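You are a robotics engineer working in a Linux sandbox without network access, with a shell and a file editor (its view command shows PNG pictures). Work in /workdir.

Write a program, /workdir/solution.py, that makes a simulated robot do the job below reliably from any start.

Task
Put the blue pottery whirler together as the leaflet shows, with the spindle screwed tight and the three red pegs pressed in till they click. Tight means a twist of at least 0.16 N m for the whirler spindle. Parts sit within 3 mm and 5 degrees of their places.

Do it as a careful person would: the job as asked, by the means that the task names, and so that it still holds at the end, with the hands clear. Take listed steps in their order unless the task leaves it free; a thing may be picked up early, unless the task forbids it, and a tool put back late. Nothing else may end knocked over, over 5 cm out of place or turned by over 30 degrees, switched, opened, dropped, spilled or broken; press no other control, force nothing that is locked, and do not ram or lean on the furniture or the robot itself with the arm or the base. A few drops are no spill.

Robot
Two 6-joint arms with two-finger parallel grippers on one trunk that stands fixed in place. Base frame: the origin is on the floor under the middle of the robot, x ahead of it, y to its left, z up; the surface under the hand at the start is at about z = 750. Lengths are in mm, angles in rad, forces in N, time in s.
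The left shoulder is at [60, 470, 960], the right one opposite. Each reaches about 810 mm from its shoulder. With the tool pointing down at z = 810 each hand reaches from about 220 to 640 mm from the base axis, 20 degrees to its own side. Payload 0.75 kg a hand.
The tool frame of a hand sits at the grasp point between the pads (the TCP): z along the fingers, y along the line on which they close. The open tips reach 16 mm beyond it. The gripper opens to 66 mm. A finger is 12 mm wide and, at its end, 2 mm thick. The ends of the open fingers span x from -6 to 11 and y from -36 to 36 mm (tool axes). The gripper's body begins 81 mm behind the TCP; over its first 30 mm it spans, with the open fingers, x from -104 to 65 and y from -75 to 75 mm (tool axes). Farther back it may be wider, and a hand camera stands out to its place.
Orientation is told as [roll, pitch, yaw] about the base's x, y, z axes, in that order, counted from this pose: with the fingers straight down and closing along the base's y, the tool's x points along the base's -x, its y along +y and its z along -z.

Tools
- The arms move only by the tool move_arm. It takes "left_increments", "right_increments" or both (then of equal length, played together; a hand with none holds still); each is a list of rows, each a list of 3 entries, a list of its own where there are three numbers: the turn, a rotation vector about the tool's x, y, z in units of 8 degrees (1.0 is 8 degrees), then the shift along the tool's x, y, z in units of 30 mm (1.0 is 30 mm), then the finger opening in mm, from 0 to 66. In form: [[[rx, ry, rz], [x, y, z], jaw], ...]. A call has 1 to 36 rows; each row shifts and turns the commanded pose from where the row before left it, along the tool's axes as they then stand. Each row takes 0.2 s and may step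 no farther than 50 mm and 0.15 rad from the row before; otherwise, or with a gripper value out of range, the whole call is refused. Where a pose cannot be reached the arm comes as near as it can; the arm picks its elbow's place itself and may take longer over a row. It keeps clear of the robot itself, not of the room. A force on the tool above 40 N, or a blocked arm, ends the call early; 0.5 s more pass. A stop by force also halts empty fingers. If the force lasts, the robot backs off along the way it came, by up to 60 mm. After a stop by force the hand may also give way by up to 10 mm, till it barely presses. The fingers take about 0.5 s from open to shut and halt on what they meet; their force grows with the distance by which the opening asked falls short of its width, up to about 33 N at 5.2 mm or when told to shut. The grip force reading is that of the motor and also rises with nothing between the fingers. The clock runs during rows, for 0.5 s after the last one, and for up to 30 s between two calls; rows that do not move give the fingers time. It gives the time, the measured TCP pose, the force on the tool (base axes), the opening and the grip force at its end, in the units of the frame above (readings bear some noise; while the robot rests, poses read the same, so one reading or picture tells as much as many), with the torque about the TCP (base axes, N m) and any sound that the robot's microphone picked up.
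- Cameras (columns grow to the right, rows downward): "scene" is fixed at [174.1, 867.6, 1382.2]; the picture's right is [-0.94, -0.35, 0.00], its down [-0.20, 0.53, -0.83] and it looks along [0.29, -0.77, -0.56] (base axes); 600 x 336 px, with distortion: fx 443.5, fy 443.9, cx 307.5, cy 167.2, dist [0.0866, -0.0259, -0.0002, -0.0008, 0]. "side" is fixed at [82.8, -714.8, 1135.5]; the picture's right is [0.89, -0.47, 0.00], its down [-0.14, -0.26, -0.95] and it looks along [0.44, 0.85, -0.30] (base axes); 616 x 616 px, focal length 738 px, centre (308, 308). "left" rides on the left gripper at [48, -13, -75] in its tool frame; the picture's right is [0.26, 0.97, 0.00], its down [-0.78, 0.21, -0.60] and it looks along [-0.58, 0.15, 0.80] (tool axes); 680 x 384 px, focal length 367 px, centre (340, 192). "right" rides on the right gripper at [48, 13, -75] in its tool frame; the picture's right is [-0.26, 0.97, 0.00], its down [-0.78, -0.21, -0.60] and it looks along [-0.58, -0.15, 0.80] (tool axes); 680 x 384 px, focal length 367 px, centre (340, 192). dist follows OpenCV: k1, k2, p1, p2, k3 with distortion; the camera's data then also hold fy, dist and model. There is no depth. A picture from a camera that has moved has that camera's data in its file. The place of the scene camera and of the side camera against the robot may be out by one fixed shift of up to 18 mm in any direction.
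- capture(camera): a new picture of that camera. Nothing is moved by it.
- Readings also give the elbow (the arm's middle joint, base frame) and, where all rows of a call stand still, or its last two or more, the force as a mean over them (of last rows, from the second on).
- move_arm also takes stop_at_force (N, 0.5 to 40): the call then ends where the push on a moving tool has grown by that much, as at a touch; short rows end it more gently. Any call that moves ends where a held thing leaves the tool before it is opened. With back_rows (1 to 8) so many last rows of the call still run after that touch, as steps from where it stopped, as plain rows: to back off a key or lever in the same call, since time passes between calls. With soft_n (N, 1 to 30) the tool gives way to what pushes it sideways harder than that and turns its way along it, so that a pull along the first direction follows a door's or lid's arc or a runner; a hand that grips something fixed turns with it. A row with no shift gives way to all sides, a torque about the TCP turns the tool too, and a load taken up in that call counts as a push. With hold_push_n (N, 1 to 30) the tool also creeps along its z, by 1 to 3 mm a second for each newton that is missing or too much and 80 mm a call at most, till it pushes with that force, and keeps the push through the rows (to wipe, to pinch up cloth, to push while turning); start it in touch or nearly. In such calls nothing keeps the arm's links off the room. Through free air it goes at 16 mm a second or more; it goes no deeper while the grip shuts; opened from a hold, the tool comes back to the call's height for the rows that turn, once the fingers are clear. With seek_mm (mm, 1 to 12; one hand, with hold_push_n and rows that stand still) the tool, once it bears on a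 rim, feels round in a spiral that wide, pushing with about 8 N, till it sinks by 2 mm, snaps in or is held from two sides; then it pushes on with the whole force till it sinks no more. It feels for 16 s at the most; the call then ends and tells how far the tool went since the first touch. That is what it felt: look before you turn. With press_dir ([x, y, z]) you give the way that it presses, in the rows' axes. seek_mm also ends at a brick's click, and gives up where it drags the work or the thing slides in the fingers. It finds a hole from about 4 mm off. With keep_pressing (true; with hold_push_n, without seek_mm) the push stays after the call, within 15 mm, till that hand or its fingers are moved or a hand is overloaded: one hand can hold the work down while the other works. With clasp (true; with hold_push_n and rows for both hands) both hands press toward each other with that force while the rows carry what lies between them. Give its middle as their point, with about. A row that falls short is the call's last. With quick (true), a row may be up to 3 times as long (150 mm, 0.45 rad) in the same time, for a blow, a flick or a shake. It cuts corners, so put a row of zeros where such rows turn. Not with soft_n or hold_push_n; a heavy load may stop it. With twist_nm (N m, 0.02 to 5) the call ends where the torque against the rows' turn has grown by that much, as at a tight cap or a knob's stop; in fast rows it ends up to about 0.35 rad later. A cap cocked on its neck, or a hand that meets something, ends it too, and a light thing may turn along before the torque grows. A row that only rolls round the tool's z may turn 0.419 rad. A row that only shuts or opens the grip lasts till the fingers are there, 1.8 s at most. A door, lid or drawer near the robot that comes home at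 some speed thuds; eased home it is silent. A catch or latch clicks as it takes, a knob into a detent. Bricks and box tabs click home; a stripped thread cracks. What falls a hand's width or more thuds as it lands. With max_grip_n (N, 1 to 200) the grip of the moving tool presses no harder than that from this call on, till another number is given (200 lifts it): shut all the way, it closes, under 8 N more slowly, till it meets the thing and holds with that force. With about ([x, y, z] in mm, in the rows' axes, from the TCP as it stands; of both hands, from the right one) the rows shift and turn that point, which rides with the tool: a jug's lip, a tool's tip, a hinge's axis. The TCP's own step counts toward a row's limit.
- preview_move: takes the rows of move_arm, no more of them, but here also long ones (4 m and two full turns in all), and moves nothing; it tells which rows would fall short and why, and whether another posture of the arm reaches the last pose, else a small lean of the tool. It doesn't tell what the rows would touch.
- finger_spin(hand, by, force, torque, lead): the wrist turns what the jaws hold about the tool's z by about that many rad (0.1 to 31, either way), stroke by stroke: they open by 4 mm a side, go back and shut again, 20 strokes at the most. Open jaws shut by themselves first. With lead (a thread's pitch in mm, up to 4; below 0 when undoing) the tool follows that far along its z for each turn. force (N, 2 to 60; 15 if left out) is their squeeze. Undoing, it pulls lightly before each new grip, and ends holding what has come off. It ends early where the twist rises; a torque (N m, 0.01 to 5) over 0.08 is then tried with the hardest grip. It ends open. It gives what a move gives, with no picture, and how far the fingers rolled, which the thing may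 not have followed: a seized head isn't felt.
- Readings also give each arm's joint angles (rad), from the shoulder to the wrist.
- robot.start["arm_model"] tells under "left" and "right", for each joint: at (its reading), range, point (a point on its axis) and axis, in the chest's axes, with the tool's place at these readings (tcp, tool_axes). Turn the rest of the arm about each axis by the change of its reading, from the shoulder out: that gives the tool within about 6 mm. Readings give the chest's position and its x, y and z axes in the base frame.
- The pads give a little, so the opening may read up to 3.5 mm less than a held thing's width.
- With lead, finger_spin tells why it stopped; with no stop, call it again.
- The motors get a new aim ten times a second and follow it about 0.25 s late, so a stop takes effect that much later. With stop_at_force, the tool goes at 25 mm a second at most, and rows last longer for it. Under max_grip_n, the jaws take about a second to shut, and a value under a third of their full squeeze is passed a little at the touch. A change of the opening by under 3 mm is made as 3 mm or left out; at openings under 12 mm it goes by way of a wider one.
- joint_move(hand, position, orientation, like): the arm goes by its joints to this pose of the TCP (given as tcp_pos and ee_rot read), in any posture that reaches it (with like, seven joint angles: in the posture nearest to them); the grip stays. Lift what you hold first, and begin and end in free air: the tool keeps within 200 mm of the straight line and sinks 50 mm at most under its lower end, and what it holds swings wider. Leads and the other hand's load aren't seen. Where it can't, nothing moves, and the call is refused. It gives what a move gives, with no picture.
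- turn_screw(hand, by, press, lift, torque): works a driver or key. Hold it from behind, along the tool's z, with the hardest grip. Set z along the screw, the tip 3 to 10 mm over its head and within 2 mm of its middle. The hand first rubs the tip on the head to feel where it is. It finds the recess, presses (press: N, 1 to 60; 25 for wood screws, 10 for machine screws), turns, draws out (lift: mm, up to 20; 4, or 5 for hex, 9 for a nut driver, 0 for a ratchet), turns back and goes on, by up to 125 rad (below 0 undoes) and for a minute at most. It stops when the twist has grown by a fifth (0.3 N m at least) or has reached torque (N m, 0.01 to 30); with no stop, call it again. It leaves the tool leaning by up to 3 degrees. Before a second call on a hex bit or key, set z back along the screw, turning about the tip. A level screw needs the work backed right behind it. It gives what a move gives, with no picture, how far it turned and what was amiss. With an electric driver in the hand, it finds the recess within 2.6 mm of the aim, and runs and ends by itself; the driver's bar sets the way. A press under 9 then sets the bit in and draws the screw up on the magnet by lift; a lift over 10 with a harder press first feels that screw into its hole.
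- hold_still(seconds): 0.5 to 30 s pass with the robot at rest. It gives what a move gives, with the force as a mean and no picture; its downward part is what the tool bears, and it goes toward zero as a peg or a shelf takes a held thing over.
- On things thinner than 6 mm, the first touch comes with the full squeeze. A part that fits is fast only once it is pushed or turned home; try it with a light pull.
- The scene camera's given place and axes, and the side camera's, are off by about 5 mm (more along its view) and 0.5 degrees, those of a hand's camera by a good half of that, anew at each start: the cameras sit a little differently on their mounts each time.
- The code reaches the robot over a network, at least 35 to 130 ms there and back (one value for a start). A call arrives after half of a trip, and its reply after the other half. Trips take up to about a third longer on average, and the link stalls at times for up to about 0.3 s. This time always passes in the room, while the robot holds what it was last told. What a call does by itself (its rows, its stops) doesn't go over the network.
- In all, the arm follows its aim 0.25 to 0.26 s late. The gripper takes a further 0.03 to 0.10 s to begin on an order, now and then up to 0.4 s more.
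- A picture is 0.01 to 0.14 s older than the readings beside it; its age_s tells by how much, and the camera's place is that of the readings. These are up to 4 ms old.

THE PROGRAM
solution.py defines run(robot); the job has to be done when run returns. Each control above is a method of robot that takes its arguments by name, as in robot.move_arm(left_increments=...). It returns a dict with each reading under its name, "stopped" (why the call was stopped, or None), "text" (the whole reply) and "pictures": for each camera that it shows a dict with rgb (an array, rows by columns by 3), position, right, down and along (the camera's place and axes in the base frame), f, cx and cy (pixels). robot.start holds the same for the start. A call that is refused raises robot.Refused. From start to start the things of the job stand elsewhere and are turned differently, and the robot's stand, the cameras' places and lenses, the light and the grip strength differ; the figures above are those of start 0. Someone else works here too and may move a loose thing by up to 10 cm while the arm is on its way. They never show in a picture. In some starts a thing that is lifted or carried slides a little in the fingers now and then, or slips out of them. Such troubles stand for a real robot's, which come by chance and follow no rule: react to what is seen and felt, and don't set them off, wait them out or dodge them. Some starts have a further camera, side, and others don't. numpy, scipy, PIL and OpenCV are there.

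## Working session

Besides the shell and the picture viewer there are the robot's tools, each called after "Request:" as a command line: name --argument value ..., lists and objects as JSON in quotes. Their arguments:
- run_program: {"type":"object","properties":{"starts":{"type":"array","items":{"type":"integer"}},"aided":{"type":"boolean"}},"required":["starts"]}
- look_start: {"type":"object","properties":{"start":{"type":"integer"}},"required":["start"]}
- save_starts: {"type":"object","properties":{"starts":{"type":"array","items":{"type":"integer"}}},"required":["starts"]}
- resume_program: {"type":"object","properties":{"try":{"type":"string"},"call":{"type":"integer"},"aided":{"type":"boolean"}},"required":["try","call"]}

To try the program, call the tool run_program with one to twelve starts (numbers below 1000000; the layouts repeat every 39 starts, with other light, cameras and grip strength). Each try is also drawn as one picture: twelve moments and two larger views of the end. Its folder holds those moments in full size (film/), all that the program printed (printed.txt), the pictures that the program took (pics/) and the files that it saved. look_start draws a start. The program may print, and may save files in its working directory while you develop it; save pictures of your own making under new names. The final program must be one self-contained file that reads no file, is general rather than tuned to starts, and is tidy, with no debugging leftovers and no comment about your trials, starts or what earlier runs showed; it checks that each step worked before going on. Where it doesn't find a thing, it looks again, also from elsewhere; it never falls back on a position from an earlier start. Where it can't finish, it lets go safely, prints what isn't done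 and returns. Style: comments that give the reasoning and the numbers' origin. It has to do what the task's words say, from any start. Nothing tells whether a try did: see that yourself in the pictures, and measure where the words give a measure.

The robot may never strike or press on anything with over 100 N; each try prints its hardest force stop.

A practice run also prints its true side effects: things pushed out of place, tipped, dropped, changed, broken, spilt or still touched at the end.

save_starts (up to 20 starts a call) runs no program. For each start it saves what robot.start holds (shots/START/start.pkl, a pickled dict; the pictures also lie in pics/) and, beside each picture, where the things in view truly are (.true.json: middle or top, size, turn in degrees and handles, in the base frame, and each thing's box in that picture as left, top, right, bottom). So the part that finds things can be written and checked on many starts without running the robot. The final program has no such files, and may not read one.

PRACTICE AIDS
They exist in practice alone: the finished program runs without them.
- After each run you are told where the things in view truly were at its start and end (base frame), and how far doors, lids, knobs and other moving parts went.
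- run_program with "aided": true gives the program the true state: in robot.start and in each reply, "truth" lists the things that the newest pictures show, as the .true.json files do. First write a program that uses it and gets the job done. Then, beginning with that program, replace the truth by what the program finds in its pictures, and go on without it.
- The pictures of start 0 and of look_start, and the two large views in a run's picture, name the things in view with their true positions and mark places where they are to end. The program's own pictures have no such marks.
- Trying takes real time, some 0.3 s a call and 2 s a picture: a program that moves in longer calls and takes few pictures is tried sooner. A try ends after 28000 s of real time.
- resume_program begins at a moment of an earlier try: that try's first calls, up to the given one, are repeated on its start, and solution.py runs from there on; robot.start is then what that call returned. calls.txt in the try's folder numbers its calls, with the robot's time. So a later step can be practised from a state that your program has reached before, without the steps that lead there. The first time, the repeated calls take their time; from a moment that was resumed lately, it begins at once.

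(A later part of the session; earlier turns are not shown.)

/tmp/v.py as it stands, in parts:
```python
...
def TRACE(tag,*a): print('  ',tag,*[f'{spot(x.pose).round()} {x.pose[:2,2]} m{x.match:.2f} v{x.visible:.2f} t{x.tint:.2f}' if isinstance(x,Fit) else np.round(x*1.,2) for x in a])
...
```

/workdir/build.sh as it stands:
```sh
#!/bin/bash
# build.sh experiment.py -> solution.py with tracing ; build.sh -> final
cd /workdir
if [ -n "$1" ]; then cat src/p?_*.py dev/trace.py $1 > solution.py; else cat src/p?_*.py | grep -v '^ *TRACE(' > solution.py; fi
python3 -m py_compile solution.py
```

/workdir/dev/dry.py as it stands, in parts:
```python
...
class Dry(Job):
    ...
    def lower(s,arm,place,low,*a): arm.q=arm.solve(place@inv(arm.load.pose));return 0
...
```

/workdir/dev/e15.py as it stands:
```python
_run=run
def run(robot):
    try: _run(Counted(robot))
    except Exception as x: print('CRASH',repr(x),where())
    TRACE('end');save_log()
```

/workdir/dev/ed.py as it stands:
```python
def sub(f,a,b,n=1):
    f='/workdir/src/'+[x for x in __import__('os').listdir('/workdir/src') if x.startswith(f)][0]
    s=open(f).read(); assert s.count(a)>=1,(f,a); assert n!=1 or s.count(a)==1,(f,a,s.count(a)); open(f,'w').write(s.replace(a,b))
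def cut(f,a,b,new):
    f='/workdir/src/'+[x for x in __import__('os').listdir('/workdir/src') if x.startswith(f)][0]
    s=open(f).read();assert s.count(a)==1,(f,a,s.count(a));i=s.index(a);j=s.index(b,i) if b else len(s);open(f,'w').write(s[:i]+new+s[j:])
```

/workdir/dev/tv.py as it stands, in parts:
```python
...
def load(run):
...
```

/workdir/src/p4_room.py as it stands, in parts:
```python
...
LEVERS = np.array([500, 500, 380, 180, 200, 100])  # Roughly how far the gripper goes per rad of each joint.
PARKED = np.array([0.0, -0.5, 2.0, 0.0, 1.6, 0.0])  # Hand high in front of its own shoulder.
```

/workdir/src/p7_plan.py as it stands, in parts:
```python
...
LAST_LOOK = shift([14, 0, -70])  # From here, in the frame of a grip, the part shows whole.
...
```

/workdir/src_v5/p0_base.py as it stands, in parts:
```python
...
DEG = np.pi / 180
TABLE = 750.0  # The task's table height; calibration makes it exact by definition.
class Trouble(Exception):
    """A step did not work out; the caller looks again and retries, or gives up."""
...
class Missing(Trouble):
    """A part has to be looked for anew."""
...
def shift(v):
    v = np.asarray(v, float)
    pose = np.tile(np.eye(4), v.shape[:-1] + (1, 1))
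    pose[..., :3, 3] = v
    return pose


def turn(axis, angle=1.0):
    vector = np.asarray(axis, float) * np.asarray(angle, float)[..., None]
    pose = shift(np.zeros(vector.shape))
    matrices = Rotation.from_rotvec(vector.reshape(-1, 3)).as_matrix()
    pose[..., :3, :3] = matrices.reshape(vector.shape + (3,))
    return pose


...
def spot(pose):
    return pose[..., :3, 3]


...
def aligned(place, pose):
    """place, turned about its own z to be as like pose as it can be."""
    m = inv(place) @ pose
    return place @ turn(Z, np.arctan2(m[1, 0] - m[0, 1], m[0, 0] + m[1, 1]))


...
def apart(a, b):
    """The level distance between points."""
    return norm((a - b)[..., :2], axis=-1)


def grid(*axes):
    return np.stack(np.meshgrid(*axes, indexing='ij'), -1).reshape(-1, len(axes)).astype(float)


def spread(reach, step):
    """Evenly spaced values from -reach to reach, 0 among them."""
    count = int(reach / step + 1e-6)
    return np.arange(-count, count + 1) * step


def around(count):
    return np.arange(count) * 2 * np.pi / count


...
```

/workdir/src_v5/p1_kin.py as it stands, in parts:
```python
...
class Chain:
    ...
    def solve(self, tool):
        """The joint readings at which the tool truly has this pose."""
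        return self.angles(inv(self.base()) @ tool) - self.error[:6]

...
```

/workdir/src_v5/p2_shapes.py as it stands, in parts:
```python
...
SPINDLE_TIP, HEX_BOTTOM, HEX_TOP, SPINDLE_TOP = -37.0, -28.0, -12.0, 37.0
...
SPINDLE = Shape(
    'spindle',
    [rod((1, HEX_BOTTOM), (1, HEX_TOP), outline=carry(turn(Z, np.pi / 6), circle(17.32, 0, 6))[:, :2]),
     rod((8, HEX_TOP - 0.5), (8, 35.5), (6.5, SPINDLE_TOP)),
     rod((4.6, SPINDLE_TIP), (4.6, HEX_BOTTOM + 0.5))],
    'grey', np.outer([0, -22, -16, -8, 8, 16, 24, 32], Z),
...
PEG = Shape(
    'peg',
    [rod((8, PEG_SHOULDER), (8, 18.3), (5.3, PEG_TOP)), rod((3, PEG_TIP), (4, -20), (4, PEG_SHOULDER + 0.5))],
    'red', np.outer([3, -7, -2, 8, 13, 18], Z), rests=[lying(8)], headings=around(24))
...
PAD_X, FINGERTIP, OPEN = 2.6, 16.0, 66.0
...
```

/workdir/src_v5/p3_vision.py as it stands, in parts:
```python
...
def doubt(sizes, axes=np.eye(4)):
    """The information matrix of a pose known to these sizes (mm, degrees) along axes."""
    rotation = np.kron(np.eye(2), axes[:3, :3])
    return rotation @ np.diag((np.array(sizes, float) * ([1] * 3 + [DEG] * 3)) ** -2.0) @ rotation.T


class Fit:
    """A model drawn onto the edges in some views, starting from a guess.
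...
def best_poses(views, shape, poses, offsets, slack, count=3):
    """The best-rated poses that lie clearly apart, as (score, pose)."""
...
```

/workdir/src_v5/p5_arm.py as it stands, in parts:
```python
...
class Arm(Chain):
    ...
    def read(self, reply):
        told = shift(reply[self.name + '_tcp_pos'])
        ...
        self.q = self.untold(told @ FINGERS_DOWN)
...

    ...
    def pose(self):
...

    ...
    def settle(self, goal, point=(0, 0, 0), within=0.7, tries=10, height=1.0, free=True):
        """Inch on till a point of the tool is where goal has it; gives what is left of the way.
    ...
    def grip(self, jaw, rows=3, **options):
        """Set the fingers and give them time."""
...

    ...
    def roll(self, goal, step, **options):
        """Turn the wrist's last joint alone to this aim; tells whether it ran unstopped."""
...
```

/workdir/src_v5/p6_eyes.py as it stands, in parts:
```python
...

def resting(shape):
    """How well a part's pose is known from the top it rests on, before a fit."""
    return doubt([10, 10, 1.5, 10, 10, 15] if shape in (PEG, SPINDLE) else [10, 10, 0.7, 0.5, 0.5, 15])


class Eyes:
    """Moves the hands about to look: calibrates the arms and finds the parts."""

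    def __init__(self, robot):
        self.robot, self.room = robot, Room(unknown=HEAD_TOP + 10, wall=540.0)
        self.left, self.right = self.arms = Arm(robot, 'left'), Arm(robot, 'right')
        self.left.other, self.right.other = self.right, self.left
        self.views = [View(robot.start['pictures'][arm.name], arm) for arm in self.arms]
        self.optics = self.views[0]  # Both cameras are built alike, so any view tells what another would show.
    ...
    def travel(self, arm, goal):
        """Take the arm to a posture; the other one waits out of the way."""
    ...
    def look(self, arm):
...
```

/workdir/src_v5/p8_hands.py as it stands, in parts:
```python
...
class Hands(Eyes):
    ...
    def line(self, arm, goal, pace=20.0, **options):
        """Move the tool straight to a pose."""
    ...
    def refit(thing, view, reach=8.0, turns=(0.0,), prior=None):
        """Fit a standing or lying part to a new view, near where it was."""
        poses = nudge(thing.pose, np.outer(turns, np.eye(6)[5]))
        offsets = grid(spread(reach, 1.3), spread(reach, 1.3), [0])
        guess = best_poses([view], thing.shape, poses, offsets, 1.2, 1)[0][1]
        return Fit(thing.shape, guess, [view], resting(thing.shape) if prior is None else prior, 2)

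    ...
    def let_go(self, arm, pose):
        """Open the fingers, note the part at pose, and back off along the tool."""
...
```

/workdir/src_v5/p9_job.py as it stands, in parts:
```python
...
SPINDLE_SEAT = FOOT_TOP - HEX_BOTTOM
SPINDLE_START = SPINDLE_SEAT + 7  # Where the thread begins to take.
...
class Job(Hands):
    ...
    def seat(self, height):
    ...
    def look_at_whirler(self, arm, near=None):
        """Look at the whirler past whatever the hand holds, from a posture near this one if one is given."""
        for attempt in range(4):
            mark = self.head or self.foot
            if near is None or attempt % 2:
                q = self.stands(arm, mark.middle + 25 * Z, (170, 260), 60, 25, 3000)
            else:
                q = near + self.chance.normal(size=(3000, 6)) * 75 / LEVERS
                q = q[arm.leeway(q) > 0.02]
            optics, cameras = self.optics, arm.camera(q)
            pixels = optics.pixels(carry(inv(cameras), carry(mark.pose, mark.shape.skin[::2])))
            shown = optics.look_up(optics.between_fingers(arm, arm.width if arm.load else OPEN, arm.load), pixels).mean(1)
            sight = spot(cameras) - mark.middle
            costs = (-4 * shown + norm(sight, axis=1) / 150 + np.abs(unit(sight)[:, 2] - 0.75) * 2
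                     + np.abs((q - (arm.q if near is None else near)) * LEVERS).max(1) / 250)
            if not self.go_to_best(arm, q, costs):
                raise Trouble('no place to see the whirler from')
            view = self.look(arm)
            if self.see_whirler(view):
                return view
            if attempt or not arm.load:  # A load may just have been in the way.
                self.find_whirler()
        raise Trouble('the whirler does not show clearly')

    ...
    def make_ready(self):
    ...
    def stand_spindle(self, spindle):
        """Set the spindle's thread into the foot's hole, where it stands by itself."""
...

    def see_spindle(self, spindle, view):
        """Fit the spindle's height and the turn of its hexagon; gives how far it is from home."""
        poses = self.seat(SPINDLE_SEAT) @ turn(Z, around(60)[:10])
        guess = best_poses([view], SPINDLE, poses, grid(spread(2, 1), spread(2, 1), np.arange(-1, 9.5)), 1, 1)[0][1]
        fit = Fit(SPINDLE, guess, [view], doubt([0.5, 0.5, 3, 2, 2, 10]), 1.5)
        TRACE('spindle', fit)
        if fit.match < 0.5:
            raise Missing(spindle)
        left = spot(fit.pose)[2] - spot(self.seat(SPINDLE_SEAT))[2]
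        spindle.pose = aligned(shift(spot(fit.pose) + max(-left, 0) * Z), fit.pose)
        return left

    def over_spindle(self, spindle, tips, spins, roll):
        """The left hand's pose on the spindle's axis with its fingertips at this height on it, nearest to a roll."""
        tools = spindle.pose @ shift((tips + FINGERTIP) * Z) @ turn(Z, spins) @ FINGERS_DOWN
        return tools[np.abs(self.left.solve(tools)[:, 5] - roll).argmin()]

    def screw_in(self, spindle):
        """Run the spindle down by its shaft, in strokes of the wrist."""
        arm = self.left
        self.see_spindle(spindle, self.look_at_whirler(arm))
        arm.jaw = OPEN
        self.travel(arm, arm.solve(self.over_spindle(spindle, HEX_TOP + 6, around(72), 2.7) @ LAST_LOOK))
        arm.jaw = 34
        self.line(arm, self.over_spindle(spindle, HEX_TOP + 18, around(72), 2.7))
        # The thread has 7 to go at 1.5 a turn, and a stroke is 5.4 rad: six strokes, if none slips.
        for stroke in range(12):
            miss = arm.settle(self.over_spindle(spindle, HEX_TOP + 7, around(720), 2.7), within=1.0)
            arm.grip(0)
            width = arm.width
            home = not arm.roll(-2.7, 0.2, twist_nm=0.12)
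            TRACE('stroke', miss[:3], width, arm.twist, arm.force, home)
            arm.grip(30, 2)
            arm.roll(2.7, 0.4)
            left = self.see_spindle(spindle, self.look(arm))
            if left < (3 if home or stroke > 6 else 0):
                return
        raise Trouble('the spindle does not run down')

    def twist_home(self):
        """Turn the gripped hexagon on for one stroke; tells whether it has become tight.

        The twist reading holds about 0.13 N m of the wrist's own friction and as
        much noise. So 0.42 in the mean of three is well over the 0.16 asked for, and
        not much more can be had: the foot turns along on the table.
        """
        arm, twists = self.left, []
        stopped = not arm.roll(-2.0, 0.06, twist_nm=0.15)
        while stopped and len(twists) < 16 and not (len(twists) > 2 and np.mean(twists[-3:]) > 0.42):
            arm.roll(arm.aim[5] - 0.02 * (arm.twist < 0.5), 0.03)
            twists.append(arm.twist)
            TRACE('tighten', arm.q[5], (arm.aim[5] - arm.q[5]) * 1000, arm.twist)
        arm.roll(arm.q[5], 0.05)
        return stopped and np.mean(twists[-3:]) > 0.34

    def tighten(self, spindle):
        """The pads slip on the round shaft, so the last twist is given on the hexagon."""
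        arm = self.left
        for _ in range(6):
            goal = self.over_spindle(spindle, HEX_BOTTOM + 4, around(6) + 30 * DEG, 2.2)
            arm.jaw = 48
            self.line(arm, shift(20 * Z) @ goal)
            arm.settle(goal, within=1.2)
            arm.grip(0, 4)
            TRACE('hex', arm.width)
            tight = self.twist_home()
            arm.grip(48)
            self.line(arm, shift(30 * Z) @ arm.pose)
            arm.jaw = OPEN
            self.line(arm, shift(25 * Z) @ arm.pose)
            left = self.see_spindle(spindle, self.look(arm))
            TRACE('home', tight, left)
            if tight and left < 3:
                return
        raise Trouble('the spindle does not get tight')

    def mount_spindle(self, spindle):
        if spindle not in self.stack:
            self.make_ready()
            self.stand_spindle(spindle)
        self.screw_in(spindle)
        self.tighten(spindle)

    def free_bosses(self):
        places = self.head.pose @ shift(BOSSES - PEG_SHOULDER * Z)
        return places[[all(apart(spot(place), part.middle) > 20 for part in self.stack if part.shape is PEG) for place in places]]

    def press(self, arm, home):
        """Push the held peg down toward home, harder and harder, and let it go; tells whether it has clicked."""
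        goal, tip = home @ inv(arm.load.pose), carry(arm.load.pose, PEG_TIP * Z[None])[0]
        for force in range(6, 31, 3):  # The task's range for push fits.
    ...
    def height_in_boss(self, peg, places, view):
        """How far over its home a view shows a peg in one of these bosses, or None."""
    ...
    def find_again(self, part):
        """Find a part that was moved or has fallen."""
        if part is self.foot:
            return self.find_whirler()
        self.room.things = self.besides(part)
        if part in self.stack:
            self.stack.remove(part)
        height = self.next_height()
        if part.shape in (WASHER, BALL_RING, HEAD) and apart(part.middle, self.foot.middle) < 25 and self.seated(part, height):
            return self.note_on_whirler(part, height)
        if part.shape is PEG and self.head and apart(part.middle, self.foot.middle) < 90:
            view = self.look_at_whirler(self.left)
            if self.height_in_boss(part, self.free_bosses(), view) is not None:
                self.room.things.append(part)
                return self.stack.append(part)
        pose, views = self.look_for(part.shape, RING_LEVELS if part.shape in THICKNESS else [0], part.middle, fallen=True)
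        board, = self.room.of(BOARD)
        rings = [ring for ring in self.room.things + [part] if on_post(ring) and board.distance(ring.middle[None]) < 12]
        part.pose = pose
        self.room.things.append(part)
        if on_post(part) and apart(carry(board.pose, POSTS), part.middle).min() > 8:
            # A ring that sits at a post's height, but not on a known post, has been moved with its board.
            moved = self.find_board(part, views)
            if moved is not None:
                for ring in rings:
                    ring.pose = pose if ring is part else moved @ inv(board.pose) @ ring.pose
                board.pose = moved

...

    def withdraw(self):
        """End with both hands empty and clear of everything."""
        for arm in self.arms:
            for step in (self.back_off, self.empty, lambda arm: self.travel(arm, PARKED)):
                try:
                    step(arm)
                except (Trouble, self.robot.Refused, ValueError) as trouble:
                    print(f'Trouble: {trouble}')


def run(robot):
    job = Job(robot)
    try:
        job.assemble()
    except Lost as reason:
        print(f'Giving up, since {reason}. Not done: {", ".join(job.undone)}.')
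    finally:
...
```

```bash
cd /workdir && grep -n "plan\|load\|hover\|group\|dip\|inserted\|trouble\|before\|gripped" runs/033_start12/trace.txt | cut -c1-200 | head -70
```

```text
41:#49 t165 c89 plan <spindle [ 568.06 -159.76  772.5 ] z[0.36 0.91 0.21]> 4.86 right H(w35 jaw47 h-20 tilt66 c1.0) P[0. 0. 0.]z[0. 0. 1.] None
42:#51 t171 c89 before <spindle [ 568.06 -159.76  772.5 ] z[0.36 0.91 0.21]> [spindle [ 567.95 -159.86  769.58] z[0.34 0.9  0.26] m0.70 v1.00 t0.86]
45:#60 t184 c89 gripped 30.20 [-0.04 -0.37  1.84] [3.3 3.  0.8]
48:#63 t191 c90 load <spindle [-15.06  -0.     1.19] z[-0.91  0.   -0.41]> P[-15.25  -0.37   0.  ]z[-0.91  0.01 -0.41] [spindle [414.98 106.   851.4 ] z[0.59 0.04 0.8 ] m0.74 v0.81 t0.97]
49:#65 t197 c90 hover [-0.54  1.49  0.37 -0.17  0.35  0.17]
50:#66 t197 c91 load <spindle [-15.25  -0.37   0.  ] z[-0.91  0.01 -0.41]> P[-15.25  -0.37   0.  ]z[-0.91  0.01 -0.41] [spindle [457.22 114.26 837.76] z[-0.01 -0.01  1.  ] m0.77 v0.81 t0.85]
51:#66 t197 c91 group [ 0.58  0.03 -0.49  0.01 -0.22 -0.  ] 0.68 0.45
52:#70 t202 c91 hover [-0.82  0.39  0.22  0.12 -0.11  0.08]
53:#71 t204 c91 dip [-0.33  0.21  1.78] [0. 0.] [-2.  -3.   0.8] 30.20
54:#72 t205 c91 dip [-0.72 -0.08 -0.2 ] [0. 0.] [-6.9 -7.7  5.7] 30.00
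55:#73 t206 c91 dip [ 0.04  0.41 -0.2 ] [0. 0.] [-1.2 -1.5  3.6] 30.00
56:#74 t208 c91 dip [-0.1   0.44 -0.37] [-0.6  -0.89] [-5.4 -6.2  6.1] 30.00
57:#75 t209 c91 dip [-0.07  0.41 -0.29] [1.12 0.54] [-8.4 -9.5  6.9] 29.90
58:#75 t209 c91 inserted 2.00 [-0.07  0.41 -0.29]
60:#79 t223 c92 load <spindle [-15.25  -0.37   0.  ] z[-0.91  0.01 -0.41]> P[-14.88  -0.46  -0.34]z[-0.91  0.01 -0.41] [spindle [369.4  129.59 889.29] z[ 0.24 -0.65  0.72] m0.83 v0.81 t0.97]
61:#81 t229 c92 hover [-0.48  0.47 -0.36 -0.09  0.19  0.21]
62:#82 t229 c92 load <spindle [-14.88  -0.46  -0.34] z[-0.91  0.01 -0.41]> P[-14.88  -0.46  -0.34]z[-0.91  0.01 -0.41] [spindle [457.36 115.95 839.28] z[-0.01 -0.    1.  ] m0.81 v0.82 t0.94]
63:#82 t229 c92 group [-0.15 -0.79 -0.38 -0.19 -0.24  0.  ] 0.77 0.42
64:#84 t232 c92 hover [-0.15  0.03  0.13 -0.3   0.07 -0.01]
65:#85 t234 c92 dip [ 0.02 -1.42 -0.16] [0. 0.] [-4.4 -7.   4.4] 29.80
66:#86 t235 c92 dip [ 0.23 -1.12 -0.26] [0. 0.] [ -6.3 -10.3   6.6] 29.80
67:#87 t237 c92 dip [ 0.41 -1.   -0.4 ] [-0.6  -0.89] [-6.5 -8.9  7.6] 29.80
68:#88 t238 c92 dip [ 0.26 -0.46 -0.22] [1.11 0.54] [-4.6 -7.   6.2] 29.80
69:#88 t238 c92 inserted 2.00 [ 0.26 -0.46 -0.22]
71:#92 t252 c93 load <spindle [-14.88  -0.46  -0.34] z[-0.91  0.01 -0.41]> P[-14.69  -0.34  -0.56]z[-0.91  0.01 -0.42] [spindle [429.89  40.52 880.52] z[0.5  0.26 0.83] m0.80 v0.83 t0.97]
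72:#94 t257 c93 hover [-0.68 -0.35 -0.89 -0.13  0.31 -0.14]
73:#95 t257 c94 load <spindle [-14.69  -0.34  -0.56] z[-0.91  0.01 -0.42]> P[-14.69  -0.33  -0.56]z[-0.91  0.01 -0.42] [spindle [458.26 115.6  840.63] z[-0.01 -0.    1.  ] m0.81 v0.81 t0.91]
74:#95 t257 c94 group [ 0.17 -0.21 -0.26  0.11 -0.2  -0.  ] 0.67 0.41
75:#98 t262 c94 hover [ 0.58  0.2  -0.41  0.11  0.05 -0.11]
76:#99 t264 c94 dip [-0.22 -1.2   0.7 ] [0. 0.] [-5.6 -5.8  1.9] 29.60
77:#100 t265 c94 dip [ 0.27 -0.37 -0.04] [0. 0.] [-2.3 -1.1  1.8] 29.60
78:#101 t266 c94 dip [ 0.53 -0.21 -0.31] [0. 0.] [-6.4 -6.3  4.1] 29.60
79:#102 t268 c94 dip [-0.79 -1.25 -0.21] [-0.6  -0.89] [ 6.5  6.3 -5.3] 29.60
80:#103 t270 c94 dip [ 1.66 -0.04 -0.33] [1.12 0.54] [-11.7 -11.5   7.2] 29.60
81:#103 t270 c94 inserted 2.00 [ 1.66 -0.04 -0.33]
83:#106 t280 c95 load <spindle [-14.69  -0.33  -0.56] z[-0.91  0.01 -0.42]> P[-14.33  -0.33  -0.83]z[-0.91  0.01 -0.42] [spindle [387.35 151.25 912.82] z[ 0.45 -0.54  0.72] m0.80 v0.82 t0.97]
84:#109 t287 c95 hover [ 0.45 -1.3   0.3   0.11 -0.28 -0.05]
85:#110 t287 c95 load <spindle [-14.33  -0.33  -0.83] z[-0.91  0.01 -0.42]> P[-14.33  -0.33  -0.83]z[-0.91  0.01 -0.42] [spindle [457.2  117.85 838.45] z[0.01 0.   1.  ] m0.77 v0.82 t0.97]
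86:#110 t287 c95 group [-0.54 -0.55 -0.66 -0.2  -0.19  0.  ] 0.70 0.45
87:#113 t291 c96 hover [ 0.24  0.69 -0.11 -0.05  0.25 -0.32]
88:#114 t293 c96 dip [-0.01 -0.42  4.26] [0. 0.] [1.4 4.4 0.1] 29.60
89:#115 t295 c96 dip [-0.43 -2.11  1.83] [-0. -0.] [ 3.2  8.5 -3.8] 29.60
90:#116 t296 c96 dip [-1.65 -1.51 -0.58] [-0. -0.] [-2.4 -4.   2.5] 29.60
91:#117 t298 c96 dip [-0.08 -0.85 -0.59] [-0. -0.] [0.5 1.2 1.3] 29.60
92:#118 t299 c96 dip [ 1.42 -0.69 -0.15] [0.96 0.47] [0.5 2.1 1.3] 29.80
93:#118 t299 c96 inserted 2.00 [ 1.42 -0.69 -0.15]
94:#119 t302 c96 trouble the spindle does not go into its place attempt:2231 mount_spindle:2123 stand_spindle:2041 insert:1878
98:#128 t399 c140 plan <spindle [320.87  85.7  765.3 ] z[-0.   -0.99 -0.14]> 2.66 right H(w16 jaw32 h4 tilt-66 c0.0) P[0. 0. 0.]z[0. 0. 1.] None
99:#130 t411 c140 before <spindle [320.87  85.7  765.3 ] z[-0.   -0.99 -0.14]> [spindle [321.54  86.57 763.25] z[-0.03 -0.98 -0.2 ] m0.85 v1.00 t0.97]
102:#138 t424 c140 gripped 15.10 [-0.36  0.43 -0.19] [-0.9 -0.8  0.4]
105:#142 t435 c141 load <spindle [-1.28 -0.   13.53] z[ 0.91 -0.   -0.41]> P[-0.67 -0.05 13.45]z[ 0.9  -0.   -0.43] [spindle [429.33  21.23 874.82] z[-0.1   0.54  0.84] m0.77 v0.53 t0.25]
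106:#144 t441 c141 hover [ 0.19  0.29  0.61 -0.1  -0.   -0.04]
107:#145 t441 c142 load <spindle [-0.67 -0.05 13.45] z[ 0.9  -0.   -0.43]> P[-0.67 -0.05 13.45]z[ 0.9  -0.   -0.43] [spindle [455.68 113.93 837.87] z[-0. -0.  1.] m0.78 v0.53 t0.41]
108:#145 t441 c142 group [-0.5  -0.51 -0.46  0.01  0.05 -0.  ] 0.88 0.10
109:#146 t444 c142 hover [ 0.08  0.14  0.74  0.01 -0.04 -0.07]
110:#147 t445 c142 dip [-0.86 -0.31 -0.85] [0. 0.] [-3.2 -8.7  3.3] 15.10
111:#148 t447 c142 dip [-1.31 -0.55 -1.69] [0. 0.] [-3.8 -5.3  3.1] 15.10
112:#149 t448 c142 dip [-0.41 -0.32 -1.69] [0. 0.] [-3.5 -3.4  2.5] 15.10
113:#150 t451 c142 dip [-1.18 -0.57 -1.49] [-0.6  -0.89] [ 5.4 10.1 -5.4] 15.10
114:#151 t453 c142 dip [-0.02 -1.02 -1.79] [1.12 0.54] [-4.3 -5.4  4.1] 15.20
115:#151 t453 c142 inserted 2.00 [-0.02 -1.02 -1.79]
148:#236 t654 c148 plan <washer [ 507.69 -113.87  776.  ] z[0. 0. 1.]> 1.85 right H(w38 jaw52 h4 tilt40 c0.0) P[0. 0. 0.]z[0. 0. 1.] None
149:#239 t668 c148 before <washer [ 507.69 -113.87  776.  ] z[0. 0. 1.]> [washer [ 506.07 -115.22  775.57] z[-0.  0.  1.] m0.79 v1.00 t0.98]
152:#246 t679 c148 gripped 36.30 [-0.83 -0.73  0.12] [9.7 4.2 1.3]
155:#249 t685 c148 load <washer [ 5.1  -0.   14.33] z[-0.64  0.   -0.77]> P[ 4.22  0.14 15.09]z[-0.63  0.02 -0.77] [washer [363.86  79.37 862.94] z[0.23 0.19 0.95] m0.88 v0.77 t0.97]
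156:#251 t691 c149 hover [-0.71 -1.08 -0.38 -0.11  0.13 -0.13]
157:#252 t691 c149 load <washer [ 4.22  0.14 15.09] z[-0.63  0.02 -0.77]> P[ 4.22  0.14 15.09]z[-0.63  0.02 -0.77] [washer [455.96 114.14 867.83] z[-0.01 -0.    1.  ] m0.90 v0.77 t0.97]
158:#252 t691 c149 group [ 0.94 -0.4  -0.3  -0.    0.08  0.  ] 0.86 0.13
159:#257 t699 c149 hover [-0.11  0.62 -0.09  0.66  0.09  0.24]
160:#258 t701 c149 dip [-0.27 -0.96  1.77] [0. 0.] [-10.3 -15.8  -0.1] 36.30
```

```bash
cd /workdir && cat > /tmp/e2.py <<'EOF'
exec(open('/workdir/dev/ed.py').read())
cut('p9','''    def see_spindle(self, spindle, view):''','''    def over_spindle(''','''    def height_in_foot(self, spindle, view):
        """Fit the spindle's height and the turn of its hexagon; gives how far it is from home, or None."""
        poses = self.seat(SPINDLE_SEAT) @ turn(Z, around(60)[:10])
        guess = best_poses([view], SPINDLE, poses, grid(spread(3, 1), spread(3, 1), np.arange(-1, 9.5)), 1, 1)[0][1]
        fit = Fit(SPINDLE, guess, [view], doubt([0.5, 0.5, 3, 2, 2, 10]), 1.5)
        TRACE('spindle', fit)
        if fit.match < 0.5:
            return None
        left = spot(fit.pose)[2] - spot(self.seat(SPINDLE_SEAT))[2]
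        spindle.pose = aligned(shift(spot(fit.pose) + max(-left, 0) * Z), fit.pose)
        return left

    def find_in_foot(self, spindle):
        """Look from up to three sides for the spindle in the foot; gives how far it is from home, or None."""
        for _ in range(3):
            left = self.height_in_foot(spindle, self.look_at_whirler(self.left))
            if left is not None:
                return left
        return None

    def after_stroke(self, spindle):
        left = self.height_in_foot(spindle, self.look(self.left))
        if left is None:
            raise Trouble('the spindle is not where the hand has turned it')
        return left

''')
cut('p9','''    def screw_in(self, spindle):''','''    def twist_home(''','''    def run_down(self, spindle):
        """Start the thread by the shaft, in strokes of the wrist.

        It has 7 to go at 1.5 a turn, so a stroke of 5.4 rad makes 1.3. The shaft would
        roll out of the pads as the thread comes home, so this ends well before that.
        """
        arm = self.left
        arm.jaw = OPEN
        self.travel(arm, arm.solve(self.over_spindle(spindle, HEX_TOP + 6, around(72), 2.7) @ LAST_LOOK))
        arm.jaw = 34
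        self.line(arm, self.over_spindle(spindle, HEX_TOP + 18, around(72), 2.7))
        for _ in range(4):
            arm.settle(self.over_spindle(spindle, HEX_TOP + 7, around(720), 2.7), within=1.0)
            arm.grip(0)
            free = arm.roll(-2.7, 0.2, twist_nm=0.12)
            TRACE('stroke', arm.width, arm.twist, arm.force, free)
            arm.grip(44)
            if not free:
                break
            arm.roll(2.7, 0.4)
            if self.after_stroke(spindle) < 2.7:
                break
        self.line(arm, shift(55 * Z) @ arm.pose)

''')
cut('p9','''    def tighten(self, spindle):''','''    def free_bosses(''','''    def tighten(self, spindle):
        """Turn the spindle home by its hexagon, on which the pads cannot slip; a stroke makes 1 mm."""
        arm = self.left
        for _ in range(12):
            goal = self.over_spindle(spindle, HEX_BOTTOM + 4, around(6) + 30 * DEG, 2.2)
            arm.jaw = OPEN
            self.travel(arm, arm.solve(shift(60 * Z) @ goal))
            arm.jaw = 48
            self.line(arm, shift(20 * Z) @ goal)
            arm.settle(goal, within=1.2)
            arm.grip(0, 4)
            TRACE('hex', arm.width)
            tight = self.twist_home()
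            arm.grip(48)
            self.line(arm, shift(30 * Z) @ arm.pose)
            arm.jaw = OPEN
            self.line(arm, shift(25 * Z) @ arm.pose)
            left = self.after_stroke(spindle)
            TRACE('home', tight, left)
            if tight and left < 3:
                return
        raise Trouble('the spindle does not get tight')

    def mount_spindle(self, spindle):
        if spindle not in self.stack:
            self.make_ready()
            self.stand_spindle(spindle)
        left = self.find_in_foot(spindle)
        if left is None:
            raise Missing(spindle)
        if left > 4.5:
            self.run_down(spindle)
        self.tighten(spindle)

''')
sub('p9','''        if part.shape is PEG and self.head and apart(part.middle, self.foot.middle) < 90:
            view = self.look_at_whirler(self.left)
            if self.height_in_boss(part, self.free_bosses(), view) is not None:
                self.room.things.append(part)
                return self.stack.append(part)
''','''        if part.shape is PEG and self.head and apart(part.middle, self.foot.middle) < 90:
            view = self.look_at_whirler(self.left)
            if self.height_in_boss(part, self.free_bosses(), view) is not None:
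                self.room.things.append(part)
                return self.stack.append(part)
        if part.shape is SPINDLE and apart(part.middle, self.foot.middle) < 25:
            part.pose = self.seat(SPINDLE_START)
            self.room.things.append(part)
            if self.find_in_foot(part) is not None:
                return self.stack.append(part)
            self.room.things.remove(part)
''')
EOF
python3 /tmp/e2.py && grep -n "look_at_whirler" src/*
```

```text
src/p9_job.py:24:    def look_at_whirler(self, arm, near=None):
src/p9_job.py:101:            view = self.look_at_whirler(arm, arm.solve(shift((entry + 40) * Z) @ place @ inv(arm.load.pose)))
src/p9_job.py:274:        self.look_at_whirler(arm)
src/p9_job.py:309:            left = self.height_in_foot(spindle, self.look_at_whirler(self.left))
src/p9_job.py:440:            view = self.look_at_whirler(arm)
src/p9_job.py:467:            view = self.look_at_whirler(self.left)
```

```bash
cd /workdir && cat > /tmp/e3.py <<'EOF'
exec(open('/workdir/dev/ed.py').read())
cut('p6','def resting(shape):','class Eyes:','''def resting(shape, tilt=10.0):
    """How well a part's pose is known from the top it rests on, before a fit; a pin may lie at a tilt."""
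    return doubt([10, 10, 1.5, tilt, tilt, 15] if shape in (PEG, SPINDLE) else [10, 10, 0.7, 0.5, 0.5, 15])


''')
sub('p8','resting(thing.shape) if prior is None else prior','resting(thing.shape, 0.7) if prior is None else prior')
sub('p9','''                     + np.abs((q - (arm.q if near is None else near)) * LEVERS).max(1) / 250)
''','''                     + np.abs((q - (arm.q if near is None else near)) * LEVERS).max(1) / 250)
            for view in self.views[-2:]:  # What one picture has left in doubt, another from there would too.
                costs += 0.8 * np.exp(-(norm(spot(cameras) - view.eye, axis=1) / 60) ** 2)
''')
cut('p9','''    def withdraw(self):''','''def run(robot):''','''    def withdraw(self):
        """End with both hands empty and clear of everything."""
        def release(arm):
            if arm.load:  # There was no place to lay it, so it is set on whatever lies below.
                self.lower(arm, shift(np.r_[arm.pose[:2, 3], TABLE] - spot(arm.pose)) @ arm.pose @ arm.load.pose, 0, 7)
                self.let_go(arm, arm.pose @ arm.load.pose)

        for arm in self.arms:
            for step in (self.back_off, self.empty, release, lambda arm: self.travel(arm, PARKED)):
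                try:
                    step(arm)
                except (Trouble, self.robot.Refused, ValueError) as trouble:
                    print(f'Trouble: {trouble}')


''')
EOF
python3 /tmp/e3.py && ./build.sh dev/e15.py && cat dev/dry.py | head -60 && cat dev/sum.py
```

```text
# dry run of the job's planning on layouts from truth: dry.py seed layouts...
exec(open('/workdir/dev/plan1.py').read().replace('Hands.__new__(Hands)','Dry.__new__(Dry)'))
out=[];last=[]
TRACE=lambda *a:last.append(a)
class Dry(Job):
    def travel(s,arm,goal):
        for mover,target in ((arm.other,PARKED),(arm,goal)):
            if np.abs(mover.q-target).max()>.001:
                if s.room.route(mover,target) is None: out.append('NOWAY');pickle.dump((mover.name,mover.q,target,mover.error,mover.width,mover.load and (mover.load.shape.name,mover.load.pose),[(t.shape.name,t.pose) for t in s.room.things]),open(f'/tmp/noway_{seed}_{i}_{len(out)}.pkl','wb'))
                mover.q=target.copy()
    def grasp(s,arm,thing,hold,spin):
        arm.width=66.;s.travel(arm,arm.solve(thing.pose@spin@hold.entry@LAST_LOOK))
        p=[l for l in last if l[0] in('plan','drag')][-1]
        out.append(f"{thing.shape.name[:2]}{arm.name[0].upper()}{p[2]:.1f}"+(f'(w{hold.thickness:.0f}j{hold.jaw:.0f})' if hold.cost>.45 else ''))
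        arm.q=arm.solve(thing.pose@spin@hold.entry);s.room.things.remove(thing)
        arm.load,arm.hold,arm.width=Thing(thing.shape,inv(spin@hold.tool)),hold,hold.thickness;arm.load.part=thing;arm.bare_sag=0
    def line(s,arm,goal,*a,**k): arm.q=arm.solve(goal)
    def lower(s,arm,place,low,*a): arm.q=arm.solve(place@inv(arm.load.pose));return 0
    def lay_down(s,arm,rests): Job.lay_down(s,arm,rests);out[-1]+='>'+'b'*int(spot(rests[0])[2]>772)
    def look_at_whirler(s,*a): pass
    def put(s,arm,places,entry):
        place=s.best_put(arm,places);s.travel(arm,arm.solve(shift((entry+22)*Z)@place@inv(arm.load.pose)));s.lower(arm,place,0)
        s.stack.append(arm.load.part);s.let_go(arm,place)
seed=int(sys.argv[1])
for i in map(int,sys.argv[2:]):
    e=world(i);e.stack=[];e.head=None;e.astray=[];e.left.other,e.right.other=e.right,e.left;e.room.unknown=25;rng=np.random.default_rng(seed*100+i)
    for a in e.arms:
        a.grip=lambda *x:0;a.bend=lambda *x:0;a.force=0;a.sag=0;type(a).pose=property(lambda a:a.tool(a.q))
        if seed: a.error=rng.normal(size=18)*ERROR_SIZES*.7;a.error[12:14]=rng.normal(size=2)*5
    out=[];t0=time.time();f0=e.foot.middle.copy();r=e.room
    try:
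        e.make_ready();out.append(f'[{apart(f0,e.foot.middle):.0f}]')
        sp=r.of(SPINDLE)[0];pl=e.seat(SPINDLE_START)[None];e.put(e.fetch(sp,pl),pl,2)
        W=r.of(WASHER)
        for p in (W[0],r.of(BALL_RING)[0],W[1],r.of(HEAD)[0]):
            if p.shape is HEAD: e.ready_pegs()
            h=e.next_height();pl=e.head_places() if p.shape is HEAD else e.seat(h)[None];e.put(e.fetch(p,pl),pl,SHAFT_TOP-h)
        e.head=p
        for peg in sorted(r.of(PEG),key=lambda p:p.middle[1]): e.put(e.fetch(peg,e.free_bosses()),e.free_bosses(),11)
    except Trouble as x:
        p=[l for l in last if l[0] in('plan','drag')][-1];out.append(f'FAIL {x} {p[1].middle[:2].round() if p[0]=="plan" else p[1]}')
    print(i,f'{time.time()-t0:.0f}s',' '.join(out),flush=True)
# sum.py RUNPREFIX : troubles and step times per try
import glob,re,sys
for d in sorted(glob.glob(f'/workdir/runs/{sys.argv[1]}*')):
    T=open(d+'/trace.txt').read().split('\n');print(d.split('/')[-1],'steps',*[l.split()[0] for l in T if re.match(r'#\d+ t\d+ c\d+ (step|end)',l)])
    for l in T:
        if re.match(r'#\d+ t\d+ c\d+ trouble',l): print('   ',re.sub(r' t\d+ c\d+ trouble|attempt:\d+ |; the commanded pose is now the measured one|:\d+','',l)[:150])
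```

Request:
run_program --starts '[4,5,6,10]'

```text
start 4: the program ran to its end; ended at 947 s after 480 calls; force stops 0; side effects: none; picture: runs/034_start4/film.png
truly, at the start (base frame, mm): bearing washer middle [300.0, -150.0, 779.0], turned 93.0 degrees; ball ring middle [375.0, -146.0, 780.0], turned 93.0 degrees; bearing washer middle [450.0, -143.0, 779.0], turned 93.0 degrees; spoked whirler head middle [390.0, 314.0, 770.0], turned 105.0 degrees; whirler spindle middle [541.0, 257.0, 763.0], turned -130.0 degrees; centring peg middle [615.0, -169.0, 758.0], turned 69.0 degrees; centring peg middle [565.0, 81.0, 758.0], turned -32.0 degrees; centring peg middle [510.0, 12.0, 758.0], turned 164.0 degrees; whirler parts board middle [388.0, -116.0, 765.0], turned -87.0 degrees; cast whirler foot middle [460.0, 115.0, 771.0], turned -90.0 degrees; leaflet middle [710.0, 171.0, 883.0], turned -92.0 degrees
truly, at the end (base frame, mm): bearing washer middle [459.0, 117.0, 826.0], turned 98.0 degrees; ball ring middle [458.0, 117.0, 819.0], turned 22.0 degrees; bearing washer middle [458.0, 117.0, 811.0], turned 4.0 degrees; spoked whirler head middle [458.0, 117.0, 850.0], turned -161.0 degrees; whirler spindle middle [458.0, 117.0, 821.0], turned -85.0 degrees; centring peg middle [403.0, 128.0, 880.0], turned -110.0 degrees; centring peg middle [494.0, 159.0, 880.0], turned 81.0 degrees; centring peg middle [476.0, 64.0, 880.0], turned -155.0 degrees
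Done: spindle screwed tight
Done: first washer
Done: ball ring
Trouble: the fingers are held up on their way to the washer
Done: second washer
Done: head
Done: first peg
Done: second peg
Done: third peg

start 5: the program ran to its end; ended at 987 s after 477 calls; force stops 0; side effects: none; picture: runs/034_start5/film.png
truly, at the start (base frame, mm): bearing washer middle [359.0, -167.0, 779.0], turned 89.0 degrees; ball ring middle [434.0, -169.0, 780.0], turned 89.0 degrees; bearing washer middle [509.0, -170.0, 779.0], turned 89.0 degrees; spoked whirler head middle [454.0, 300.0, 770.0], turned -126.0 degrees; whirler spindle middle [548.0, 40.0, 763.0], turned 154.0 degrees; centring peg middle [517.0, 144.0, 758.0], turned 75.0 degrees; centring peg middle [494.0, 43.0, 758.0], turned -55.0 degrees; centring peg middle [332.0, -210.0, 758.0], turned -69.0 degrees; whirler parts board middle [449.0, -139.0, 765.0], turned -91.0 degrees; cast whirler foot middle [410.0, 65.0, 771.0], turned -90.0 degrees; leaflet middle [717.0, -16.0, 883.0], turned -87.0 degrees
truly, at the end (base frame, mm): bearing washer middle [407.0, 69.0, 811.0], turned -88.0 degrees; ball ring middle [407.0, 69.0, 819.0], turned -102.0 degrees; bearing washer middle [406.0, 70.0, 826.0], turned 86.0 degrees; spoked whirler head middle [406.0, 70.0, 850.0], turned 54.0 degrees; whirler spindle middle [406.0, 69.0, 821.0], turned -74.0 degrees; centring peg middle [361.0, 102.0, 880.0], turned 8.0 degrees; centring peg middle [401.0, 14.0, 880.0], turned -115.0 degrees; centring peg middle [457.0, 93.0, 880.0], turned -151.0 degrees
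Done: spindle screwed tight
Done: first washer
Done: ball ring
Done: second washer
Done: head
Done: first peg
Done: second peg
Done: third peg

start 6: the program ran to its end; ended at 1078 s after 571 calls; force stops 0; side effects: none; picture: runs/034_start6/film.png
truly, at the start (base frame, mm): bearing washer middle [313.0, -128.0, 779.0], turned 89.0 degrees; ball ring middle [388.0, -129.0, 780.0], turned 89.0 degrees; bearing washer middle [463.0, -130.0, 779.0], turned 89.0 degrees; spoked whirler head middle [431.0, 266.0, 770.0], turned 83.0 degrees; whirler spindle middle [423.0, -209.0, 763.0], turned -20.0 degrees; centring peg middle [574.0, 130.0, 758.0], turned 135.0 degrees; centring peg middle [572.0, -191.0, 758.0], turned -176.0 degrees; centring peg middle [297.0, 80.0, 758.0], turned 46.0 degrees; cast whirler foot middle [460.0, 65.0, 771.0], turned -90.0 degrees; whirler parts board middle [403.0, -99.0, 765.0], turned -91.0 degrees; leaflet middle [743.0, 67.0, 883.0], turned -81.0 degrees
truly, at the end (base frame, mm): bearing washer middle [441.0, 79.0, 811.0], turned 117.0 degrees; ball ring middle [440.0, 78.0, 819.0], turned -147.0 degrees; bearing washer middle [440.0, 78.0, 826.0], turned -162.0 degrees; spoked whirler head middle [441.0, 79.0, 850.0], turned 38.0 degrees; whirler spindle middle [441.0, 78.0, 821.0], turned 123.0 degrees; centring peg middle [420.0, 27.0, 880.0], turned 174.0 degrees; centring peg middle [496.0, 87.0, 880.0], turned -47.0 degrees; centring peg middle [406.0, 122.0, 880.0], turned -130.0 degrees
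Done: spindle screwed tight
Trouble: the washer has slipped
Done: first washer
Done: ball ring
Done: second washer
Trouble: the peg is not between the fingers
Trouble: the fingers are held up on their way to the head
Done: head
Trouble: the peg seems to lie the other way round
Done: first peg
Done: second peg
Done: third peg

start 10: the program ran to its end; ended at 952 s after 473 calls; force stops 0; side effects: none; picture: runs/034_start10/film.png
truly, at the start (base frame, mm): bearing washer middle [402.0, -111.0, 779.0], turned 95.0 degrees; ball ring middle [476.0, -105.0, 780.0], turned 95.0 degrees; bearing washer middle [551.0, -99.0, 779.0], turned 95.0 degrees; spoked whirler head middle [496.0, 313.0, 770.0], turned -75.0 degrees; whirler spindle middle [354.0, 46.0, 763.0], turned 7.0 degrees; centring peg middle [563.0, 75.0, 758.0], turned 78.0 degrees; centring peg middle [604.0, 46.0, 758.0], turned 97.0 degrees; centring peg middle [301.0, -107.0, 758.0], turned -8.0 degrees; cast whirler foot middle [460.0, 115.0, 771.0], turned -90.0 degrees; whirler parts board middle [489.0, -74.0, 765.0], turned -85.0 degrees; leaflet middle [752.0, 147.0, 883.0], turned -96.0 degrees
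truly, at the end (base frame, mm): bearing washer middle [460.0, 113.0, 826.0], turned 18.0 degrees; ball ring middle [460.0, 114.0, 819.0], turned -173.0 degrees; bearing washer middle [460.0, 114.0, 811.0], turned 160.0 degrees; spoked whirler head middle [460.0, 115.0, 850.0], turned -176.0 degrees; whirler spindle middle [460.0, 114.0, 821.0], turned 72.0 degrees; centring peg middle [506.0, 146.0, 880.0], turned 45.0 degrees; centring peg middle [464.0, 59.0, 880.0], turned 38.0 degrees; centring peg middle [410.0, 139.0, 880.0], turned -93.0 degrees
Done: spindle screwed tight
Done: first washer
Done: ball ring
Done: second washer
Done: head
Done: first peg
Done: second peg
Done: third peg
```

```bash
cd /workdir; python3 dev/sum.py 034; for s in 4 5 6 10; do echo == $s; grep " stroke\| spindle \| hex\| home\| tighten" runs/034_start$s/trace.txt | awk '{ if($4=="tighten") printf "%s/%s ", $5,$7; else if ($4=="spindle") printf "[z%s] ", $8; else if ($4=="stroke") printf "S(%s,%s) ", $5,$NF; else if ($4=="hex") printf "\nHEX%s ", $5; else printf "home %s %s", $5,$6}'; echo; done
```

```text
034_start10 steps #44 #178 #210 #240 #278 #374 #401 #437 #469 #473
034_start4 steps #47 #157 #186 #219 #273 #355 #387 #421 #476 #480
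    #237 the fingers are held up on their way to the washer slip_on fetch take grasp
034_start5 steps #47 #157 #209 #243 #269 #371 #402 #431 #473 #477
034_start6 steps #45 #203 #272 #303 #326 #417 #473 #512 #566 #571
    #220 the washer has slipped slip_on fetch take check_grip
    #337 the peg is not between the fingers ready_pegs relay take grasp
    #385 the fingers are held up on their way to the head slip_on fetch take grasp
    #420 the peg seems to lie the other way round press_in fetch take grasp
== 4
[z826.74]] S(15.20,True) [z826.33]] S(14.90,True) [z824.92]] S(14.90,True) [z823.84]] S(14.90,True) [z821.43]] 
HEX29.40 [z820.83]] home False 0.81
HEX29.40 [z819.86]] home False -0.17
HEX29.40 -0.73/-0.14 -0.73/0.39 -0.74/0.64 -0.74/0.64 [z819.95]] home True -0.08
== 5
[z829.6] S(14.80,True) [z825.91]] S(14.80,True) [z824.56]] S(15.00,True) [z823.31]] S(15.10,True) [z822.38]] 
HEX29.40 [z820.17]] home False 0.23
HEX29.40 [z819.38]] home False -0.55
HEX29.40 -0.40/0.27 -0.41/0.67 -0.41/0.63 [z818.25]] home True -1.69
== 6
[z827.75]] S(15.10,True) [z826.03]] S(15.00,True) [z824.87]] S(15.00,True) [z823.54]] S(15.10,True) [z821.74]] 
HEX29.40 [z820.48]] home False 0.62
HEX29.60 [z819.97]] home False 0.11
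HEX29.40 -0.21/-0.07 -0.22/0.40 -0.25/0.36 -0.25/0.67 [z818.84]] home True -1.02
== 10
[z827.59]] S(15.10,True) [z825.53]] S(15.10,True) [z824.5] S(15.10,True) [z823.1] S(15.10,True) [z821.52]] 
HEX29.60 [z820.24]] home False 0.45
HEX29.60 [z819.66]] home False -0.13
HEX29.60 -0.25/0.50 -0.25/0.48 -0.26/0.68 [z818.56]] home True -1.22
```

```bash
cd /workdir && grep -B8 " trouble" runs/034_start6/trace.txt | cut -c1-220; grep -B8 " trouble" runs/034_start4/trace.txt | cut -c1-220
```

```text
#203 t490 c76 home True -1.02
#203 t490 c76 step <<run_path>.Job object at 0x7f0f88cd63c0>
#203 t490 c79 plan <washer [ 312.6  -126.83  776.  ] z[0. 0. 1.]> 0.65 left H(w38 jaw52 h4 tilt24 c0.0) P[0. 0. 0.]z[0. 0. 1.] None
#205 t496 c79 before <washer [ 312.6  -126.83  776.  ] z[0. 0. 1.]> [washer [ 310.7  -124.68  775.72] z[-0. -0.  1.] m0.67 v1.00 t0.98]
#213 t503 c79 near [-0.81  0.39  0.2 ]
#218 t507 c79 at [-0.    1.17 -1.69] [-3.1  7.5  2.3]
#219 t508 c79 gripped 36.90 [-0.16  1.29 -1.38] [-3.7  6.5  2.1]
#220 t510 c79 lifted 23.30 [ 0.9 -1.2 -4.2] [  2.94  13.93 -23.32 -15.84  19.54  22.36]
#220 t510 c80 trouble the washer has slipped attempt:2268 slip_on:1950 fetch:1847 take:1621 check_grip:1630
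--
#326 t656 c93 on shaft 73.00 [washer [439.5   79.77 820.9 ] z[-0.07 -0.07  1.  ] m0.52 v1.00 t0.79]
#326 t656 c93 step <<run_path>.Job object at 0x7f0f88cd63c0>
#326 t656 c103 plan <peg [ 571.04 -188.09  758.  ] z[1.   0.05 0.  ]> 5.59 right H(w16 jaw30 h5 tilt-118 c0.0) P[0. 0. 0.]z[0. 0. 1.] P[283.29 143.41 758.  ]z[0. 1. 0.]
#328 t670 c103 before <peg [ 571.04 -188.09  758.  ] z[1.   0.05 0.  ]> [peg [ 573.26 -189.38  757.3 ] z[1.   0.08 0.01] m0.72 v1.00 t0.96]
#331 t673 c103 near [ 0.19 -0.41 -0.27]
#333 t675 c103 at [ 0.19 -0.66 -0.27] [ 7.2  4.2 -0.9]
#334 t677 c103 gripped 0.00 [1.09 0.06 0.66] [ 1.1 -0.1 -0.6]
#335 t678 c103 released [-0.5  -0.84 -0.8 ]
#337 t681 c103 trouble the peg is not between the fingers attempt:2268 ready_pegs:2009 relay:1993 take:1618 grasp:1614
--
#370 t737 c111 released [-0.35  0.1  -0.54]
#372 t740 c115 plan <peg [284.02 210.71 758.  ] z[0.87 0.5  0.  ]> 1.82 left H(w16 jaw30 h5 tilt-46 c0.0) P[0. 0. 0.]z[0. 0. 1.] None
#372 t740 c119 plan <peg [295.03  80.64 758.  ] z[-0.71 -0.71  0.  ]> 2.37 left H(w16 jaw30 h5 tilt-66 c0.0) P[0. 0. 0.]z[0. 0. 1.] None
#372 t740 c123 plan <peg [ 538.24 -245.42  758.  ] z[-0.97 -0.24  0.  ]> 2.53 right H(w16 jaw30 h5 tilt-66 c0.0) P[0. 0. 0.]z[0. 0. 1.] None
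#372 t740 c123 plan <head [430.9  267.32 750.  ] z[0. 0. 1.]> 0.02 left H(w42 jaw54 h40 tilt4 c0.0) P[0. 0. 0.]z[0. 0. 1.] None
#374 t755 c124 before <head [430.9  267.32 750.  ] z[0. 0. 1.]> [head [431.37 267.04 749.55] z[-0. -0.  1.] m0.72 v0.64 t0.98]
#380 t760 c124 near [-0.13  0.94  0.34]
#385 t765 c124 at [-0.64  5.06 -7.22] [ 2.3 -2.8 10.1]
#385 t765 c124 trouble the fingers are held up on their way to the head attempt:2268 slip_on:1950 fetch:1847 take:1618 grasp:1604
--
#412 t801 c127 lower [0.06 0.14 2.06] [-7.2  7.  -1.6] 41.10 left
#413 t802 c127 lower [-0.16 -0.08  0.85] [ 2.6 -2.3 -0.1] 41.10 left
#413 t802 c127 left 0.85
#414 t803 c127 released [-0.1   0.09 -0.5 ]
#417 t806 c127 on shaft 80.00 [head [439.54  80.32 829.24] z[-0. -0.  1.] m0.75 v0.59 t0.98]
#417 t806 c127 step <<run_path>.Job object at 0x7f0f88cd63c0>
#417 t806 c132 plan <peg [ 538.24 -245.42  758.  ] z[-0.97 -0.24  0.  ]> 2.53 right H(w16 jaw30 h5 tilt-66 c0.0) P[0. 0. 0.]z[0. 0. 1.] None
#420 t820 c132 before <peg [ 538.24 -245.42  758.  ] z[-0.97 -0.24  0.  ]> [peg [ 538.74 -245.52  756.3 ] z[-0.97 -0.24  0.  ] m0.69 v1.00 t0.81]
#420 t820 c132 trouble the peg seems to lie the other way round attempt:2268 press_in:2194 fetch:1847 take:1618 grasp:1591
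#215 t530 c82 left 0.84
#216 t532 c82 released [ 0.   0.  -0.3]
#219 t535 c82 on shaft 65.00 [ball ring [460.37 119.12 814.57] z[0.01 0.02 1.  ] m0.55 v1.00 t0.98]
#219 t535 c82 step <<run_path>.Job object at 0x7f5904bb23c0>
#219 t535 c85 plan <washer [ 302.18 -149.51  776.  ] z[0. 0. 1.]> 0.94 left H(w38 jaw52 h4 tilt24 c0.0) P[0. 0. 0.]z[0. 0. 1.] None
#221 t542 c86 before <washer [ 302.18 -149.51  776.  ] z[0. 0. 1.]> [washer [ 302.64 -148.66  776.29] z[-0.  0.  1.] m0.66 v1.00 t0.98]
#232 t552 c86 near [0.59 0.09 5.38]
#237 t556 c86 at [ 0.57 -1.98  5.65] [-5.5 14.4  2.8]
#237 t556 c86 trouble the fingers are held up on their way to the washer attempt:2268 slip_on:1950 fetch:1847 take:1618 grasp:1604
```

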